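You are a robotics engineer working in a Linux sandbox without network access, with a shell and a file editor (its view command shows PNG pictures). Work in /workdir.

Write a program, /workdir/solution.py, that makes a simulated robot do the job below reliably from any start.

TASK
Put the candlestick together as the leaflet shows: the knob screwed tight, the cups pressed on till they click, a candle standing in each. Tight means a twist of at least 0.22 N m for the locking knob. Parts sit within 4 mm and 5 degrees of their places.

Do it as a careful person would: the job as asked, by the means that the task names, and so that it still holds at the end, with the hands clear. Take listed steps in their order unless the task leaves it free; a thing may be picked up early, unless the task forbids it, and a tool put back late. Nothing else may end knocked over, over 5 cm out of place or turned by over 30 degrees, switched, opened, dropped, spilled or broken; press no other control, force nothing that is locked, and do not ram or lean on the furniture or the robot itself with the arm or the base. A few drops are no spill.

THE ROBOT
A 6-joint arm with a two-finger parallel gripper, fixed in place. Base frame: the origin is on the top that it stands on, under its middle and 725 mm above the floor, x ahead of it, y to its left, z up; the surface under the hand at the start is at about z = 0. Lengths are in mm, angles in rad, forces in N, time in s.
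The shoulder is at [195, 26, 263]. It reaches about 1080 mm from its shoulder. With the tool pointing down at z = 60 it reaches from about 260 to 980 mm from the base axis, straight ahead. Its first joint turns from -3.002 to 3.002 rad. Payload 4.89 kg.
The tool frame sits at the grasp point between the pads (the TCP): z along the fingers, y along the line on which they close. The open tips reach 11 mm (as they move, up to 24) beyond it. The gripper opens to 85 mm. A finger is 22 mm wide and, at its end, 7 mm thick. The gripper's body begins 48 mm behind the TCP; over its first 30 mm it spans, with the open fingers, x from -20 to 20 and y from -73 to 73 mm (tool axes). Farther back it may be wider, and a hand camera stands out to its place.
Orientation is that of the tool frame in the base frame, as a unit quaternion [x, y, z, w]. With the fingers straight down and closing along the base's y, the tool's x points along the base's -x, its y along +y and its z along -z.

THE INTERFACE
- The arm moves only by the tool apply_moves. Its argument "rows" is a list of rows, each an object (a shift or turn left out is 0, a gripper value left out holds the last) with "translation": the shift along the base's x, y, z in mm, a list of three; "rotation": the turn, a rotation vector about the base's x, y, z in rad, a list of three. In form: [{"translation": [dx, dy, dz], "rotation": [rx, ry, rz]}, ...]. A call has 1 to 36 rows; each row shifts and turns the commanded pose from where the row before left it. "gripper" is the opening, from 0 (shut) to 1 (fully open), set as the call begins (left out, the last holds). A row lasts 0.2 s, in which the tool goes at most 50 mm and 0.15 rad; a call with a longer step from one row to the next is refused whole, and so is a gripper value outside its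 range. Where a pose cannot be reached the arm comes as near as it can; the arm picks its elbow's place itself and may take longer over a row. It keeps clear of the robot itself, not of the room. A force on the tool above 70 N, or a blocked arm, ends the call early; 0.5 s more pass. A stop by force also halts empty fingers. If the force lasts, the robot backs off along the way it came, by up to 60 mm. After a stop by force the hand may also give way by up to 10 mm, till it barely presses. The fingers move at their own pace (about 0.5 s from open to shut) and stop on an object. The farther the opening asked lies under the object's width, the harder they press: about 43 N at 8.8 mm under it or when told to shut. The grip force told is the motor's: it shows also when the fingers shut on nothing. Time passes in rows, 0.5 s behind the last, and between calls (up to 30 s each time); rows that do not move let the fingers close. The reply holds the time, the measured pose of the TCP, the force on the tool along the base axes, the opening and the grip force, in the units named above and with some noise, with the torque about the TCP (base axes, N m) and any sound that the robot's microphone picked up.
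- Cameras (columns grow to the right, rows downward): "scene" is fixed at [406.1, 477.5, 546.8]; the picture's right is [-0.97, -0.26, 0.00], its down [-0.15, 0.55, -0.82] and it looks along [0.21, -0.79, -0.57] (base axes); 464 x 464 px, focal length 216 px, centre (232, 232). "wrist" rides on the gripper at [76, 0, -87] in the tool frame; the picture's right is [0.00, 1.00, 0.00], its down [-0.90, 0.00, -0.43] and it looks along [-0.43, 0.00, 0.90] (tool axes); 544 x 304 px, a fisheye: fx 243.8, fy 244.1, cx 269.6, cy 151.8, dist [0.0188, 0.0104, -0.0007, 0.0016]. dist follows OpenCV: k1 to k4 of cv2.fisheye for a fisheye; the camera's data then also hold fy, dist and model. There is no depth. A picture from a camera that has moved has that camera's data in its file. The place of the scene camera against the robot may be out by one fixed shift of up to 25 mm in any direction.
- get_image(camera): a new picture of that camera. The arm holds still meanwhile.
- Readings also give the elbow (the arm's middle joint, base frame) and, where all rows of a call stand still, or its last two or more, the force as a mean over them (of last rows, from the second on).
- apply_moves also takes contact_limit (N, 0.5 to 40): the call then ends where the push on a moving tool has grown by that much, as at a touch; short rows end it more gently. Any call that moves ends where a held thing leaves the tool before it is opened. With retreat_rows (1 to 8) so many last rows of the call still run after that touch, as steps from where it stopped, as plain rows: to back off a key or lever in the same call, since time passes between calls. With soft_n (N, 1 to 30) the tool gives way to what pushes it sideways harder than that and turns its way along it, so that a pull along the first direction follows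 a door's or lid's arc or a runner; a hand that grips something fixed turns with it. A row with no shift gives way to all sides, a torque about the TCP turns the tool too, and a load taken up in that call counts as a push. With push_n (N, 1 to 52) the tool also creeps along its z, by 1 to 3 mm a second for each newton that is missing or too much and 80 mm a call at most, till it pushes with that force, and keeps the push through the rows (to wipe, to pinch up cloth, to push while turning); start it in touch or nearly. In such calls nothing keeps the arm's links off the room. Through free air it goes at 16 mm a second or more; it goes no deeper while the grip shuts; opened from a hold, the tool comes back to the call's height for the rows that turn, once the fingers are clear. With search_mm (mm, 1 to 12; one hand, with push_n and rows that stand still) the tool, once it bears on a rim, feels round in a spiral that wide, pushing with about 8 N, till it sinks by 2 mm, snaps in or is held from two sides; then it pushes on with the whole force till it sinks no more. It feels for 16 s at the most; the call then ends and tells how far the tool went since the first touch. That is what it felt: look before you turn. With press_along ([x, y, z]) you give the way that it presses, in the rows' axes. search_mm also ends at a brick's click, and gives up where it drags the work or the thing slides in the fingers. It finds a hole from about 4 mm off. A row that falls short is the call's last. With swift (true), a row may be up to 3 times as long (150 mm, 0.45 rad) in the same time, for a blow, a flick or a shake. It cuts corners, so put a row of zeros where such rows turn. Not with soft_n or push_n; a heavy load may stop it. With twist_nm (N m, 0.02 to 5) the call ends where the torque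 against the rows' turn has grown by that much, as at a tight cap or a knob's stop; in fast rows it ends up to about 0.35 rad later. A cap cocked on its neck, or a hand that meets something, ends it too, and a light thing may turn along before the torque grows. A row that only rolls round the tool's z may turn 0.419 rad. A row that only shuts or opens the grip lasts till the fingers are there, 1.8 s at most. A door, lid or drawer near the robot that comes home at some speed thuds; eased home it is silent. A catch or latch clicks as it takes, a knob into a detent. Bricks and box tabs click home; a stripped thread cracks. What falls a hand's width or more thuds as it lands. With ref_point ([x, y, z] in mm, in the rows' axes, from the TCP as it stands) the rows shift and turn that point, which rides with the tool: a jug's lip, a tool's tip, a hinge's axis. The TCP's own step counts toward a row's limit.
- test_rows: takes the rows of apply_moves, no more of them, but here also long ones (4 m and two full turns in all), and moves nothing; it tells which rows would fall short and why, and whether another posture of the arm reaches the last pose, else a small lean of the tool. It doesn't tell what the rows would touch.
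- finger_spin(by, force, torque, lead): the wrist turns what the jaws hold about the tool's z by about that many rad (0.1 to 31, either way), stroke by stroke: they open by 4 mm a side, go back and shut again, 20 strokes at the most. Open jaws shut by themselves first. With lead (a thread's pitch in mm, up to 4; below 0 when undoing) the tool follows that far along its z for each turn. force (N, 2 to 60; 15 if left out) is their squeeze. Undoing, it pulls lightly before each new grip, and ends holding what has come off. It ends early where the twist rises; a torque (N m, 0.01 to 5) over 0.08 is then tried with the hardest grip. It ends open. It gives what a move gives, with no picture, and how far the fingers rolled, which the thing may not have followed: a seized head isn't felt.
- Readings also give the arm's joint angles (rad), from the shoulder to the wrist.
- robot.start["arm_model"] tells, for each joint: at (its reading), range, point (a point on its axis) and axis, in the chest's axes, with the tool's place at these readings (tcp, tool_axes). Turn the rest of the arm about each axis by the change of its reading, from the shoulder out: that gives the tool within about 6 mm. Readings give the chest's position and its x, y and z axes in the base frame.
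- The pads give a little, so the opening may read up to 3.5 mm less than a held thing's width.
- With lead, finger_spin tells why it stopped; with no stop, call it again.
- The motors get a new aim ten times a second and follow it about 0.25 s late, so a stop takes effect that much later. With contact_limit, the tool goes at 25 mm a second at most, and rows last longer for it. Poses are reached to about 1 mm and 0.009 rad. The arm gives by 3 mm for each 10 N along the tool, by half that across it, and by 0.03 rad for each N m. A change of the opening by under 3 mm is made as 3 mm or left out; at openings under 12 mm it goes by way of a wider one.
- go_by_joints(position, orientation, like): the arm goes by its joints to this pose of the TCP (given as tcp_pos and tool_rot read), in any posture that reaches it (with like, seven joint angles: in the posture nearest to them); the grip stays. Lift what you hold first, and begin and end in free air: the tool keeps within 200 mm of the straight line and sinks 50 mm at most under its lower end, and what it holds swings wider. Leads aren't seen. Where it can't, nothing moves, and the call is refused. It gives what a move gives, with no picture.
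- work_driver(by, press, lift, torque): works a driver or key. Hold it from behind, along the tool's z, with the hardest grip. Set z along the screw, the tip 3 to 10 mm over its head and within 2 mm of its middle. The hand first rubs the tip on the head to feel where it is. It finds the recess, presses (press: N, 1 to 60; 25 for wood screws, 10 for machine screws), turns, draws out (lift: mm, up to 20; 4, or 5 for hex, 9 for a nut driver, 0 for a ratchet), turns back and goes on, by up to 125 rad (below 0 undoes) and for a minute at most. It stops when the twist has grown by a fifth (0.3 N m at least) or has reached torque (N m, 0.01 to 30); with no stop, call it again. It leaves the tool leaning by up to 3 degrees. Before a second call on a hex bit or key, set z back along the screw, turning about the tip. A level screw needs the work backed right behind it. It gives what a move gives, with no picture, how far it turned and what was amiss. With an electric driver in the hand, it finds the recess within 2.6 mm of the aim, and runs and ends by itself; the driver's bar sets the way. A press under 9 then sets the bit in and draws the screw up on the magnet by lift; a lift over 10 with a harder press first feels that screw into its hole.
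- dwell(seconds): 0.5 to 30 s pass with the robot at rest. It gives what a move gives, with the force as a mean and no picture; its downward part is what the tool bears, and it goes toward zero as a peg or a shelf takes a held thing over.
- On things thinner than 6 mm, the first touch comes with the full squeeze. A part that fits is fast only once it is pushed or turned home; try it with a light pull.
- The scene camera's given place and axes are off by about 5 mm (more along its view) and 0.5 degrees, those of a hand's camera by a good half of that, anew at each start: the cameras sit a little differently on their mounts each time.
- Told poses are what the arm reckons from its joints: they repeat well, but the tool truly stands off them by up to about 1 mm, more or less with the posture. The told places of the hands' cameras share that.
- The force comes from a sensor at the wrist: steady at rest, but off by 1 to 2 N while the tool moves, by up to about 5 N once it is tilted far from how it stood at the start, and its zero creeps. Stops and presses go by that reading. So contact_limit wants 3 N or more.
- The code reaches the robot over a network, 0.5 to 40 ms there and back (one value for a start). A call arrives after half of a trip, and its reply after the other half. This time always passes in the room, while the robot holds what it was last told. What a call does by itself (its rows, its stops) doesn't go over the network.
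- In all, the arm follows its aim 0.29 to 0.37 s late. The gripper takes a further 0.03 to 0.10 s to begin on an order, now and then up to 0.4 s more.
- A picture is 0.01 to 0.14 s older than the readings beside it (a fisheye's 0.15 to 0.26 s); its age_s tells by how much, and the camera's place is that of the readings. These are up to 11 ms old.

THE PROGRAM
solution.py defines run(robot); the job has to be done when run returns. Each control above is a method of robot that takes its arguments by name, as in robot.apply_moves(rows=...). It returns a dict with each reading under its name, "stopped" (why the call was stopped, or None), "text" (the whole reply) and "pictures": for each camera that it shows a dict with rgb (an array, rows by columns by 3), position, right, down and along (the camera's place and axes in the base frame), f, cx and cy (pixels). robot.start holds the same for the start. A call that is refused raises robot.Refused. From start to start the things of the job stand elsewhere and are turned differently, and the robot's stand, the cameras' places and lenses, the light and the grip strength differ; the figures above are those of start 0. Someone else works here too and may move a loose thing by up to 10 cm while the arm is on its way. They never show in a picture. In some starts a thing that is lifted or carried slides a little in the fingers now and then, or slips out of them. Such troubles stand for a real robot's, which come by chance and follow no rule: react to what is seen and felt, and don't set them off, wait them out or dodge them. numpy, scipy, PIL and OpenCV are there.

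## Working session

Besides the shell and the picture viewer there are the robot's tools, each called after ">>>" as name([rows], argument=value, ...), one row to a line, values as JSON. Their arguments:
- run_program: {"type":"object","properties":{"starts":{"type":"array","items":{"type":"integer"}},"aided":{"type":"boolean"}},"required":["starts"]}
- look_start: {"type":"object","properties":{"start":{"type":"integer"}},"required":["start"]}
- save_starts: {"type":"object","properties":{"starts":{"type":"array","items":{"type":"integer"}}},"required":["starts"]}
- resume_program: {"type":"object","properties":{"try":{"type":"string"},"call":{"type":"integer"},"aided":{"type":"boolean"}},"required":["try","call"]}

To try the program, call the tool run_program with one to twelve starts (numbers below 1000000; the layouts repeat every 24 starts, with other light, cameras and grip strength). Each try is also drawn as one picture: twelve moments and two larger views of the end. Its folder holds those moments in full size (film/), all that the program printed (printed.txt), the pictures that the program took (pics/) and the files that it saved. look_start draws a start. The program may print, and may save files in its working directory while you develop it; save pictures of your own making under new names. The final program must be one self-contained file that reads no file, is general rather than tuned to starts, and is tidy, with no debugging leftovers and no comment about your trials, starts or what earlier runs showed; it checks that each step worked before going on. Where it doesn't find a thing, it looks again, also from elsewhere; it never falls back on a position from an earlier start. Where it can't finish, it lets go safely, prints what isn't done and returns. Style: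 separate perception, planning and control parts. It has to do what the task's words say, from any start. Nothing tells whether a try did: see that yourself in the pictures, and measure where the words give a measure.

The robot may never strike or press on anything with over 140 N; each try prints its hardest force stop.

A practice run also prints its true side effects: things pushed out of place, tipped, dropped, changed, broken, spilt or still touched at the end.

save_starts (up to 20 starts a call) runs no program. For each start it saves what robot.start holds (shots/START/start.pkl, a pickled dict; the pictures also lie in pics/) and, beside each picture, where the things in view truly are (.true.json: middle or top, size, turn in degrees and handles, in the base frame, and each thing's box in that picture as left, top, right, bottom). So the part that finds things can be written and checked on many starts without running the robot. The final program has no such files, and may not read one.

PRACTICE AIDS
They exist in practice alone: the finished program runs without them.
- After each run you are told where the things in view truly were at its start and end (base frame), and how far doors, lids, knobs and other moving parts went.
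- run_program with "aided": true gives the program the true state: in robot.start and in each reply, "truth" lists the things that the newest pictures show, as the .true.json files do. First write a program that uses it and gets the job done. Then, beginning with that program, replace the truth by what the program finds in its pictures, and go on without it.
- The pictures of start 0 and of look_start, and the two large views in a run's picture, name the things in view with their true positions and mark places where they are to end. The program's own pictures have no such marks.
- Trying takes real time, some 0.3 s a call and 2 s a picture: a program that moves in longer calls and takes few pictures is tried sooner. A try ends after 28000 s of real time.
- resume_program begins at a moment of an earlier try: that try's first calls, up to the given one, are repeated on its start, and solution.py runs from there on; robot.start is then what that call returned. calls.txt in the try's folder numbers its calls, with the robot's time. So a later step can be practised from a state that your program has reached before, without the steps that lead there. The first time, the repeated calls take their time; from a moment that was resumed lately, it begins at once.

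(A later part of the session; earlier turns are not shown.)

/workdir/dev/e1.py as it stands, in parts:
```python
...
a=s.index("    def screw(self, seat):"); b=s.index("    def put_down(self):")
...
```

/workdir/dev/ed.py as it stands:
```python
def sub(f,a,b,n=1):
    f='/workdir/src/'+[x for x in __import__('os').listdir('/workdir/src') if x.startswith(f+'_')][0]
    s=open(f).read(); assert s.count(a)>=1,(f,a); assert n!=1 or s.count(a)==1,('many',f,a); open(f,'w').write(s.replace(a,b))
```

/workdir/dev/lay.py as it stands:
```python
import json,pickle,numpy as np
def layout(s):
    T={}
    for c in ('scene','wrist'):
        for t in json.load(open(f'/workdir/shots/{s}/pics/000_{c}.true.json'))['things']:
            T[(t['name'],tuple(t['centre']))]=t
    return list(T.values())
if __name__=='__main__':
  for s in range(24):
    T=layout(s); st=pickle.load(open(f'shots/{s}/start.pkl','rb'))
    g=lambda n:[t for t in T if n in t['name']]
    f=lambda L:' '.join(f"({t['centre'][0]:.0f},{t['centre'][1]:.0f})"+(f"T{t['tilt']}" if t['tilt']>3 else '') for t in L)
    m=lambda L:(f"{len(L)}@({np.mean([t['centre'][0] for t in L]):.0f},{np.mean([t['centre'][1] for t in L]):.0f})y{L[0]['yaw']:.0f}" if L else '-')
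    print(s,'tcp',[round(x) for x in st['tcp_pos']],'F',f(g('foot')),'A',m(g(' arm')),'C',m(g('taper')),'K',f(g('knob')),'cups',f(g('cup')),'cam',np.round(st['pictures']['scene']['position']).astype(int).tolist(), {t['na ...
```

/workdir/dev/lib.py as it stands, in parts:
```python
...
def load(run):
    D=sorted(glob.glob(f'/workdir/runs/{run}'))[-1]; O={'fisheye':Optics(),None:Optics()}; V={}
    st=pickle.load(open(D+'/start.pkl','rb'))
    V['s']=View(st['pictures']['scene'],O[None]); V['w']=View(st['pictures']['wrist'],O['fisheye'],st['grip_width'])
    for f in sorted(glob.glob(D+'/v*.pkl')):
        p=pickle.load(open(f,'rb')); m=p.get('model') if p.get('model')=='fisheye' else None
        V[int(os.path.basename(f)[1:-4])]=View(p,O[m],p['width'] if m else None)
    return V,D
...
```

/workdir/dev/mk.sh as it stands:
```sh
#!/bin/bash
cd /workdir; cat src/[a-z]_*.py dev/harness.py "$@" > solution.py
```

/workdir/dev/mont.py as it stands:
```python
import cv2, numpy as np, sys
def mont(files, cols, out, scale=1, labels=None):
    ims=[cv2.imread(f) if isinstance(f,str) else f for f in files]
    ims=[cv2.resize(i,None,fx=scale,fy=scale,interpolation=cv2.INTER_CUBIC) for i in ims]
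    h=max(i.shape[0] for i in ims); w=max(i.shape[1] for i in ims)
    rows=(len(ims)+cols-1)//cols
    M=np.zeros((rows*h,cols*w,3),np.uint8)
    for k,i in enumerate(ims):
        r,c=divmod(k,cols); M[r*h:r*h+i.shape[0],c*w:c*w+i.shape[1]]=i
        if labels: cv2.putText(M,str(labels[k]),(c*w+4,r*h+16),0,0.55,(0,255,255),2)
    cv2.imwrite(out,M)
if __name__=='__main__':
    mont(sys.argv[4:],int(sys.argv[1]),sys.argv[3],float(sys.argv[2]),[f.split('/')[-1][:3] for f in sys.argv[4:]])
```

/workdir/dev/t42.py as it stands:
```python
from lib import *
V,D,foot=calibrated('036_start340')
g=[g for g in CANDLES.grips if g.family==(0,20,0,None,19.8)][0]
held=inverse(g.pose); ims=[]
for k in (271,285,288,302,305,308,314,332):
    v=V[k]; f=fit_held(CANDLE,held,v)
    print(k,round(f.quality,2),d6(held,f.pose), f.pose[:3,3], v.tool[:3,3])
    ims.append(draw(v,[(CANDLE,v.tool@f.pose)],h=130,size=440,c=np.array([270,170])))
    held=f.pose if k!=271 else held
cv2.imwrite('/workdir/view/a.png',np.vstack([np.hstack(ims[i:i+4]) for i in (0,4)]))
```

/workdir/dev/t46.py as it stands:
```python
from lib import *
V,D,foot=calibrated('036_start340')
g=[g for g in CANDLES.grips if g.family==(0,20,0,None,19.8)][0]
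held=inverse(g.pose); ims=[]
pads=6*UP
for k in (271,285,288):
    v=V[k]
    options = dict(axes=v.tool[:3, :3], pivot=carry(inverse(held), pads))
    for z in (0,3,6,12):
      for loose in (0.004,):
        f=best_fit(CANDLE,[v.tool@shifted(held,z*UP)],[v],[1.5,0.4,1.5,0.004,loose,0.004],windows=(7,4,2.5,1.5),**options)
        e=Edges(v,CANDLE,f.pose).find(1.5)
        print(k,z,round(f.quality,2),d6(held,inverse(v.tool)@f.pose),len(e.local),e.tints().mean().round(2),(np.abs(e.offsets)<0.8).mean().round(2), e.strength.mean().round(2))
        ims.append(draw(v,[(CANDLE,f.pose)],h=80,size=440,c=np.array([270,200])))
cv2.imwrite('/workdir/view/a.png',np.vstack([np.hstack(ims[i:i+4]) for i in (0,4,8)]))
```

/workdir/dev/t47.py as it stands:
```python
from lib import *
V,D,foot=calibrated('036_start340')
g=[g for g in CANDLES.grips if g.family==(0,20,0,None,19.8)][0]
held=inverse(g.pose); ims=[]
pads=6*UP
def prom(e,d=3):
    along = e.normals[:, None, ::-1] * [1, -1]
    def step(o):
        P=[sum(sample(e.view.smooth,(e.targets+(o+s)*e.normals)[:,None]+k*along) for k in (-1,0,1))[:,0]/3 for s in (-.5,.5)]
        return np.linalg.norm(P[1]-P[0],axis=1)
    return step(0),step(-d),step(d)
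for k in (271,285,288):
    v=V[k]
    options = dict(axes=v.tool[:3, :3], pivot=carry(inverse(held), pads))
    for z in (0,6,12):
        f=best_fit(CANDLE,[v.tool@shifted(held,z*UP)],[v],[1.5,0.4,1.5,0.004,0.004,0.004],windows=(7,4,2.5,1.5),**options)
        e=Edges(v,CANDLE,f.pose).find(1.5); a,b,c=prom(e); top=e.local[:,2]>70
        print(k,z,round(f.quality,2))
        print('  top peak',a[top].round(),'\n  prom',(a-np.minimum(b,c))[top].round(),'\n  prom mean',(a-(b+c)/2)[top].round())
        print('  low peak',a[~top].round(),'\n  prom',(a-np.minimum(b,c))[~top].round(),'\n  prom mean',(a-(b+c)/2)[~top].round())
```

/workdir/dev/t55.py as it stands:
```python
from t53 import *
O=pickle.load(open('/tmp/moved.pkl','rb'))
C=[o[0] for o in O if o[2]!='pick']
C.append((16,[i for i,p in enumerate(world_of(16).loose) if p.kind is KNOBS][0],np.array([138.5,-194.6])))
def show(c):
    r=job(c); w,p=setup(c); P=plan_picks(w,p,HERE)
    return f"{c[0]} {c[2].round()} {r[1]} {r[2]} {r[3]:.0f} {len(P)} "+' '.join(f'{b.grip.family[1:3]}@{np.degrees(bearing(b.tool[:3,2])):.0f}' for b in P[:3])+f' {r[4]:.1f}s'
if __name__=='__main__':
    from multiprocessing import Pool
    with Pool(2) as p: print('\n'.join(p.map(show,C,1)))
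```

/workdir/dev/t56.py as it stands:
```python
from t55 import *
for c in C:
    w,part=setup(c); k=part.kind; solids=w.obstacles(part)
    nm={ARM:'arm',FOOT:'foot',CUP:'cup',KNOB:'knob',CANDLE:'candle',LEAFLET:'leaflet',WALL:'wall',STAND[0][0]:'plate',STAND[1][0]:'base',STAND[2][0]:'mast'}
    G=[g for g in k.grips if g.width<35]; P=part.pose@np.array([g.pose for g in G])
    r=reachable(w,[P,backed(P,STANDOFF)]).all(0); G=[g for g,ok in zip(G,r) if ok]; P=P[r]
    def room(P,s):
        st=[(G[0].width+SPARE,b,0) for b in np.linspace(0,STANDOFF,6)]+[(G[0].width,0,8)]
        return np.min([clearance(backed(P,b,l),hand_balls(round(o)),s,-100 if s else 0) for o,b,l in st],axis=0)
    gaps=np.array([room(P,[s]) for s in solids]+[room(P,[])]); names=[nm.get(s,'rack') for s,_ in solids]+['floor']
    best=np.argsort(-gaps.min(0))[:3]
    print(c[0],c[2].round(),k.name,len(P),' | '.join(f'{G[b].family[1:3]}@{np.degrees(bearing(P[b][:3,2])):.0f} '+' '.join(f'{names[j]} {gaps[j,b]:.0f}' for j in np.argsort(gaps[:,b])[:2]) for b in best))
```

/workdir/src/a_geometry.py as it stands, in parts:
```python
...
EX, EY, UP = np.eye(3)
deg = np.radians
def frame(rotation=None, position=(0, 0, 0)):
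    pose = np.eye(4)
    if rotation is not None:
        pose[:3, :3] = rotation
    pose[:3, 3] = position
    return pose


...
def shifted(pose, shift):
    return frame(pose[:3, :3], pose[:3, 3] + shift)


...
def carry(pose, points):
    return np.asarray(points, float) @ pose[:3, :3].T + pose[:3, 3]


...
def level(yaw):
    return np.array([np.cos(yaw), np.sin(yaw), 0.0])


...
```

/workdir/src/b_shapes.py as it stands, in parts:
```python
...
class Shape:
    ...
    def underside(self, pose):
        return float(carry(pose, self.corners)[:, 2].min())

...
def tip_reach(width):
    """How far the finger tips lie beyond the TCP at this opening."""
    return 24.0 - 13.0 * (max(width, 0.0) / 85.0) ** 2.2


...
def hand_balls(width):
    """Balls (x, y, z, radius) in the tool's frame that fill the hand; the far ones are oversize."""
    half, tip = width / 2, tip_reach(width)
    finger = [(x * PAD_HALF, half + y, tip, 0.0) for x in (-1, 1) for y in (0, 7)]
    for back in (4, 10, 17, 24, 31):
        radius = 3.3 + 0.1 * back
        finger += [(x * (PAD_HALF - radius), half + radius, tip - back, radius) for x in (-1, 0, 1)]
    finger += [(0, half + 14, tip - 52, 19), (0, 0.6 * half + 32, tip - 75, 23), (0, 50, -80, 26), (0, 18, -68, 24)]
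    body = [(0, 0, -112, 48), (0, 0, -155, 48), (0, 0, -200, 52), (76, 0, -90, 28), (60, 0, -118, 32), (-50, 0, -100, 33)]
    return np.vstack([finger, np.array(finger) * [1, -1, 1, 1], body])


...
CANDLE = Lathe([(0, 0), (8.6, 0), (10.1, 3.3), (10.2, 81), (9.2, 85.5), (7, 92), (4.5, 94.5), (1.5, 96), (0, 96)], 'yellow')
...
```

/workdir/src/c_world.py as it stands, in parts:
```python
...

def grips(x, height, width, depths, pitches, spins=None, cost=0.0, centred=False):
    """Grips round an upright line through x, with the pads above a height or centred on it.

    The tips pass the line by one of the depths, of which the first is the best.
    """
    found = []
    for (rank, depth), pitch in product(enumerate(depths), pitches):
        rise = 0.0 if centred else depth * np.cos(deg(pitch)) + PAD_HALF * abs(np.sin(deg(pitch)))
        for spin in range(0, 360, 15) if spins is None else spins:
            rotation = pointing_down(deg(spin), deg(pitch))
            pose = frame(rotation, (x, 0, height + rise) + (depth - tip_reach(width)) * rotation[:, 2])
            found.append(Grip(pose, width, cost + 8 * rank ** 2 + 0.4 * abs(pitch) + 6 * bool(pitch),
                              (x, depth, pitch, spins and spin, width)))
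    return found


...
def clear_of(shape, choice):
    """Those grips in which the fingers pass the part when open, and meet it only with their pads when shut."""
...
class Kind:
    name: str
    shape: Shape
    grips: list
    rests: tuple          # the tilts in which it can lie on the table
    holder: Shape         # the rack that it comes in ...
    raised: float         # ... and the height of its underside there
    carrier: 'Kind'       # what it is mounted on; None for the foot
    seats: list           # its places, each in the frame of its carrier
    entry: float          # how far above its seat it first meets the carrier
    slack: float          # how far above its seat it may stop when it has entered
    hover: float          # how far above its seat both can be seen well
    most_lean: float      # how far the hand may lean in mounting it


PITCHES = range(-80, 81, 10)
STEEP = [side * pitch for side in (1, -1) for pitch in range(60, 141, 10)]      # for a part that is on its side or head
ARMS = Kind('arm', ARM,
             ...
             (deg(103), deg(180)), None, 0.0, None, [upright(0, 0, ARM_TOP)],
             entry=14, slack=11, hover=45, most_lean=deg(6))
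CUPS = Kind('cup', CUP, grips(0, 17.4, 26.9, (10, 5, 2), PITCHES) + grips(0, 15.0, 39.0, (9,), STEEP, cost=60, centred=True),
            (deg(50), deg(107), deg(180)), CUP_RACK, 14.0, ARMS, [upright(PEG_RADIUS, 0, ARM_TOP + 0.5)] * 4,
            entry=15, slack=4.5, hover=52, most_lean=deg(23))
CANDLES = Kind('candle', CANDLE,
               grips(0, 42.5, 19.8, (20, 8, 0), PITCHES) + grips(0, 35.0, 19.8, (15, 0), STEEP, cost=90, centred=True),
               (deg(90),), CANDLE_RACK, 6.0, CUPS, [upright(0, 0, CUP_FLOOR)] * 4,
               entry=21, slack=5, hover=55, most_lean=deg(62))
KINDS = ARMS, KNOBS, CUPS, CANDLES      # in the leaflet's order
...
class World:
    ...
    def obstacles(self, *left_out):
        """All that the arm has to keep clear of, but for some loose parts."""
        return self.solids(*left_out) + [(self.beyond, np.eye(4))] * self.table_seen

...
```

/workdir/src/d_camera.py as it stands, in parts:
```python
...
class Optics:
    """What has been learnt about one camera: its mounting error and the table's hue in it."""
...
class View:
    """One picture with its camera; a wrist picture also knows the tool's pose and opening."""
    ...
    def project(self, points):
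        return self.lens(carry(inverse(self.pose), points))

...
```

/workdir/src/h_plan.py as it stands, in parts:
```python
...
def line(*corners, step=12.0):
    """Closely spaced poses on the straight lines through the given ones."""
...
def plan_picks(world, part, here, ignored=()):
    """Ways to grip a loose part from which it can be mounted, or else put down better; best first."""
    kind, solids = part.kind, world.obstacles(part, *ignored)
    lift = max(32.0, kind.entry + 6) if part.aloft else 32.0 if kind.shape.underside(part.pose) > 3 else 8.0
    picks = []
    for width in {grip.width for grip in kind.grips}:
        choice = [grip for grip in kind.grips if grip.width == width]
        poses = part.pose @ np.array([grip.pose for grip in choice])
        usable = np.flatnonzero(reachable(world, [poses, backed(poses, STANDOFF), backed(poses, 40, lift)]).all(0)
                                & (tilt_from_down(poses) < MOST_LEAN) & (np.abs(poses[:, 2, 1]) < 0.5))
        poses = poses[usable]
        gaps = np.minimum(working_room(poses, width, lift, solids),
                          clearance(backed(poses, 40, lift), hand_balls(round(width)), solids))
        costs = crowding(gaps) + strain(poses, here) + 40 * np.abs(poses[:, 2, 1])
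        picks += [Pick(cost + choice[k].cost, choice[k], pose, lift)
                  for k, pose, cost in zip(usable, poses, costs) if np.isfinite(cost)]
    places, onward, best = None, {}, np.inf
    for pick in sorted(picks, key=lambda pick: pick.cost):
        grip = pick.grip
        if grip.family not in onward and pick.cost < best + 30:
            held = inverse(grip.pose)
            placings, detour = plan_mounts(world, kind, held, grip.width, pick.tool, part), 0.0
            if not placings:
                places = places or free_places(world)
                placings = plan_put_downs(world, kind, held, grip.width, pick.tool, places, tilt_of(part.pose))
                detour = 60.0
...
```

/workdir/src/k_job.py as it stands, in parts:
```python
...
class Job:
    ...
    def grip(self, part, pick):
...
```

View /workdir/view/a.png

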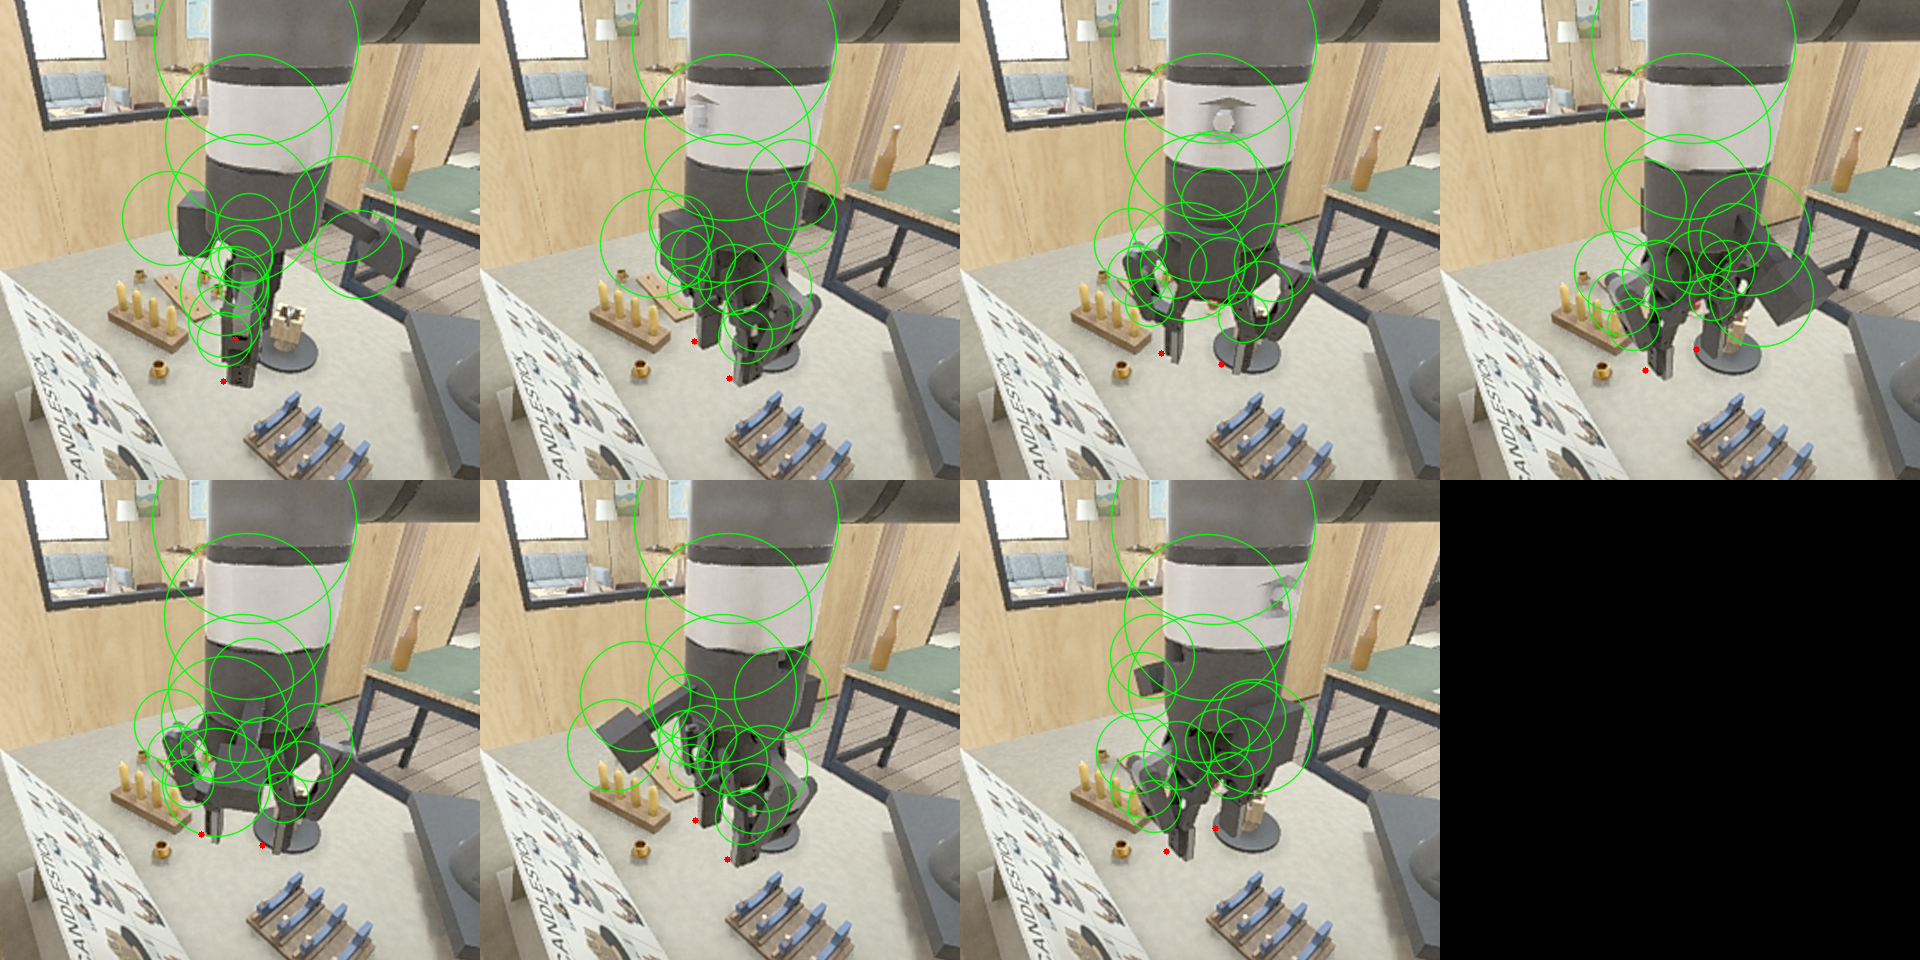

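```bash
cd /workdir/dev && cat > t58.py <<'E'
from lib import *
D=sorted(glob.glob('/workdir/runs/038*'))[-1]; ims=[]
OFF=np.array(list(map(float,sys.argv[1].split(','))))
B=list(map(float,sys.argv[2].split(',')))
def wire(im,v,T,lo,hi,f,col):
    C=np.array(list(product(*zip(lo,hi))))
    U=f(carry(T,C))
    for i in range(8):
        for j in range(i):
            if (C[i]!=C[j]).sum()==1: cv2.line(im,tuple(int(x) for x in U[i]),tuple(int(x) for x in U[j]),col,1,cv2.LINE_AA)
for f in [sorted(glob.glob(D+'/v*.pkl'))[i] for i in (0,1,2,5,6,4)]:
    p=pickle.load(open(f,'rb')); v=View(p,Optics()); T=shifted(frame(Rotation.from_quat(p['rot']).as_matrix(),p['tcp']),OFF)
    c=v.project(carry(T,(0,0,-65))); h=85; sc=640/(2*h); x0,y0=c-h
    im=cv2.warpAffine(v.rgb[...,::-1].copy(),np.array([[sc,0,-x0*sc],[0,sc,-y0*sc]]),(640,640),flags=cv2.INTER_CUBIC)
    im=np.clip(330*(im/255)**0.7,0,255).astype(np.uint8); g=lambda P:(v.project(P)-[x0,y0])*sc
    t=tip_reach(45)
    for s in (1,-1): wire(im,v,T,(-11,s*22.5,t-37),(11,s*29.5,t),g,(0,0,255))
    wire(im,v,T,(B[0],-B[1],B[2]),(-36,B[1],B[3]),g,(0,255,0))
    for z in (-80,-130):
        U=g(carry(T,[37.5*level(a)+z*UP for a in np.linspace(0,6.29,40)])); cv2.polylines(im,[U.astype(np.int32)],True,(255,200,0),1,cv2.LINE_AA)
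    ims.append(im)
cv2.imwrite('/workdir/view/a.png',np.vstack([np.hstack(ims[i:i+3]) for i in range(0,len(ims),3)]))
E
python t58.py -12,0,0 -57,22,-110,-78
```

```text
(no output)
```

View /workdir/view/a.png

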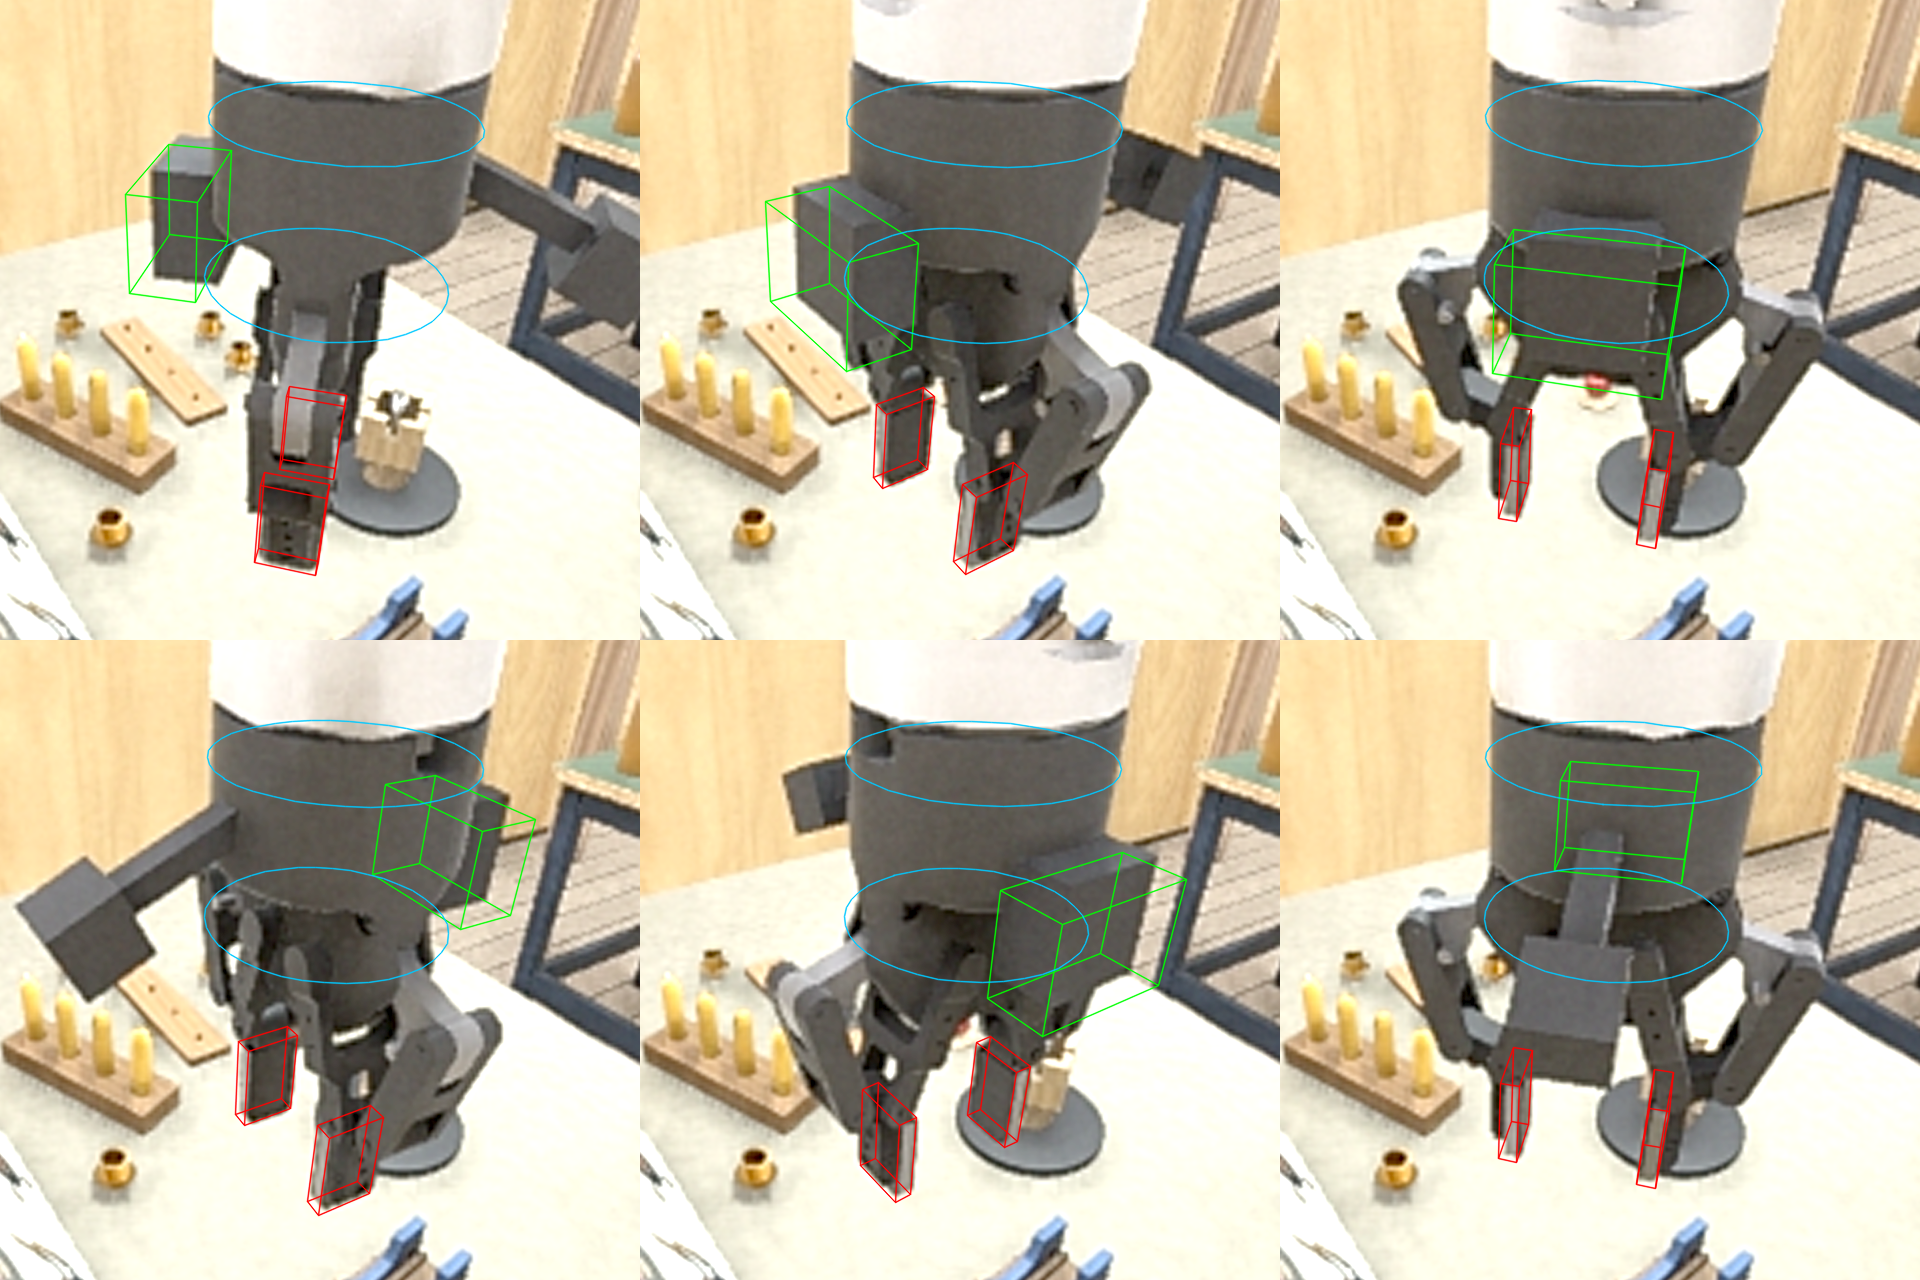

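```bash
cd /workdir/dev && python - <<'E'
from ed import sub
sub('b',"""    body = [(0, 0, -112, 48), (0, 0, -155, 48), (0, 0, -200, 52), (76, 0, -90, 28), (60, 0, -118, 32), (-50, 0, -100, 33)]
    return np.vstack([finger, np.array(finger) * [1, -1, 1, 1], body])""","""    side = np.array(finger + [(-39, 8, -91, 19), (-39, 8, -107, 19)])
    body = [(0, 0, -112, 48), (0, 0, -155, 48), (0, 0, -200, 52), (76, 0, -90, 28), (60, 0, -118, 32)]
    return np.vstack([side, side * [1, -1, 1, 1], body])""")
sub('c',"""def grips(x, height, width, depths, pitches, spins=None, cost=0.0, centred=False):
    \"\"\"Grips round an upright line through x, with the pads above a height or centred on it.
""","""def grips(x, height, width, depths, pitches, spins=None, cost=0.0, centred=False, spin_step=15):
    \"\"\"Grips round an upright line through x, with the pads above a height or centred on it.
""")
sub('c',"range(0, 360, 15) if spins is None","range(0, 360, spin_step) if spins is None")
sub('c',"""    most_lean: float      # how far the hand may lean in mounting it
""","""    most_lean: float      # how far the hand may lean in mounting it
    tight_grips: list = ()      # more grips, for where there is little room
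""")
sub('c',"""STEEP = [""","""FINE = range(-75, 76, 5)
LOW = [side * pitch for side in (1, -1) for pitch in range(40, 76, 5)]          # for a part under an overhang
STEEP = [""")
sub('c',"""             entry=14, slack=11, hover=45, most_lean=deg(6))""","""             entry=14, slack=11, hover=45, most_lean=deg(6),
             tight_grips=grips(0, 13.5, 32.3, (6, 2), FINE, spin_step=6) + grips(0, 6.0, 32.3, (9, 5), LOW, spin_step=6))""")
sub('c',"""            entry=15, slack=4.5, hover=52, most_lean=deg(23))""","""            entry=15, slack=4.5, hover=52, most_lean=deg(23),
            tight_grips=grips(0, 17.4, 26.9, (5, 2), FINE, spin_step=6) + grips(0, 4.0, 39.0, (9, 5), LOW, spin_step=6))""")
sub('c',"""               entry=21, slack=5, hover=55, most_lean=deg(62))""","""               entry=21, slack=5, hover=55, most_lean=deg(62),
               tight_grips=[grip for height in (15, 35, 55, 75) for grip in
                            grips(0, height, 19.8, (3,), range(-170, 171, 10), centred=True, spin_step=6)])""")
sub('c',"(x, depth, pitch, spins and spin, width)","(x, height, depth, pitch, spins and spin, width)")
sub('h',"""    \"\"\"Ways to grip a loose part from which it can be mounted, or else put down better; best first.\"\"\"
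    kind, solids = part.kind, world.obstacles(part, *ignored)
    lift = max(32.0, kind.entry + 6) if part.aloft else 32.0 if kind.shape.underside(part.pose) > 3 else 8.0
    picks = []
    for width in {grip.width for grip in kind.grips}:
        choice = [grip for grip in kind.grips if grip.width == width]
""","""    \"\"\"Ways to grip a loose part from which it can be mounted, or else put down better; best first.\"\"\"
    solids = world.obstacles(part, *ignored)
    return (rank_picks(world, part, here, free_picks(world, part, here, part.kind.grips, solids))
            or rank_picks(world, part, here, free_picks(world, part, here, part.kind.tight_grips, solids)))


def free_picks(world, part, here, candidates, solids):
    \"\"\"Those grips that the arm can reach and for which the solids leave room.\"\"\"
    kind, picks = part.kind, []
    lift = max(32.0, kind.entry + 6) if part.aloft else 32.0 if kind.shape.underside(part.pose) > 3 else 8.0
    for width in {grip.width for grip in candidates}:
        choice = [grip for grip in candidates if grip.width == width]
""")
sub('h',"""    places, onward, best = None, {}, np.inf
""","""    return picks


def rank_picks(world, part, picks):
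    \"\"\"The picks in the order of their cost, with that of the next step added.\"\"\"
    kind, places, onward, best = part.kind, None, {}, np.inf
""")
sub('h',"rank_picks(world, part, here, free","rank_picks(world, part, free",2)
E
sed -i 's/family\[1:3\]/family[1:4]/g' t55.py t56.py; time python t55.py
```

```text
1 [ 106. -131.] cup NONE 0 0  1.1s
1 [  80. -117.] cup NONE 0 0  0.9s
1 [  97. -193.] cup NONE 0 0  1.1s
1 [ 105. -144.] cup NONE 0 0  1.1s
1 [ 117. -126.] cup pick 213 1 (15.0, 9, -60)@180 0.3s
8 [  89. -187.] cup pick 221 3 (17.4, 5, -70)@90 (15.0, 9, -60)@90 (17.4, 2, -70)@90 0.6s
12 [  84. -175.] cup NONE 0 0  1.2s
12 [  96. -155.] cup NONE 0 0  1.2s
12 [ 126. -227.] cup neigh 0 0  2.0s
12 [  38. -190.] cup pick 128 2 (4.0, 5, -60)@102 (4.0, 5, -65)@108 0.6s
12 [  44. -155.] cup NONE 0 0  1.2s
12 [ 136. -223.] cup neigh 0 0  2.0s
12 [ 100. -168.] cup NONE 0 0  1.2s
12 [ 109. -128.] cup pick 140 1 (4.0, 5, -65)@180 0.6s
14 [ 113. -296.] knob pick 234 3 (13.5, 11, -70)@-165 (13.5, 6, -70)@180 (13.5, 2, -70)@180 0.5s
16 [ 219. -204.] knob NONE 0 0  1.8s
16 [  96. -181.] knob pick 243 1 (13.5, 2, -70)@90 0.4s
16 [  76. -189.] knob pick 212 4 (13.5, 11, -70)@90 (13.5, 6, -70)@90 (13.5, 2, -70)@90 0.5s
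19 [ 116. -185.] cup pick 232 1 (17.4, 2, -70)@90 0.4s
19 [ 123. -190.] cup pick 200 2 (17.4, 5, -70)@90 (17.4, 2, -70)@90 0.4s
21 [ 550. -589.] cup NONE 0 0  1.8s
21 [ 121. -199.] knob pick 129 1 (13.5, 2, -50)@90 0.5s
16 [ 138. -195.] knob pick 214 4 (13.5, 6, -70)@90 (13.5, 6, -70)@75 (13.5, 2, -70)@90 0.4s
real	0m17.409s
user	0m32.700s
sys	0m0.742s
```

```bash
cd /workdir/dev && python - <<'E'
from ed import sub
sub('c',"""               tight_grips=[grip for height in (15, 35, 55, 75) for grip in
                            grips(0, height, 19.8, (3,), range(-170, 171, 10), centred=True, spin_step=6)])""",
"""               tight_grips=clear_of(CANDLE, [grip for height in (15, 45, 72) for grip in
                                             grips(0, height, 19.8, (5,), range(-160, 161, 10), centred=True, spin_step=9)]))""")
E
time python -c "
from lib import *
print([(len(k.grips),len(k.tight_grips)) for k in KINDS]); print(sorted({g.family[1:4:2] for g in CANDLES.tight_grips if g.family[3]>=0}))"; sed -i "s/g.family==(0,20,0,None,19.8)/g.family==(0,42.5,20,0,None,19.8)/" t42.py t46.py t47.py; cd ..; dev/mk.sh
```

```text
[(242, 0), (1656, 5640), (1656, 5640), (2088, 3800)]
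[(15, 20), (15, 30), (15, 40), (15, 50), (15, 60), (15, 70), (15, 80), (15, 90), (15, 100), (15, 110), (15, 120), (15, 130), (15, 140), (15, 150), (15, 160), (45, 10), (45, 20), (45, 30), (45, 40), (45, 50), (45, 60), (45, 70), (45, 80), (45, 90), (45, 100), (45, 110), (45, 120), (45, 130), (45, 140), (45, 150), (45, 160), (72, 0), (72, 10), (72, 20), (72, 30), (72, 40), (72, 50), (72, 60), (72, 70), (72, 80), (72, 90), (72, 100), (72, 110), (72, 120), (72, 130), (72, 140), (72, 150), (72, 160)]
real	0m1.127s
user	0m1.246s
sys	0m0.080s
```

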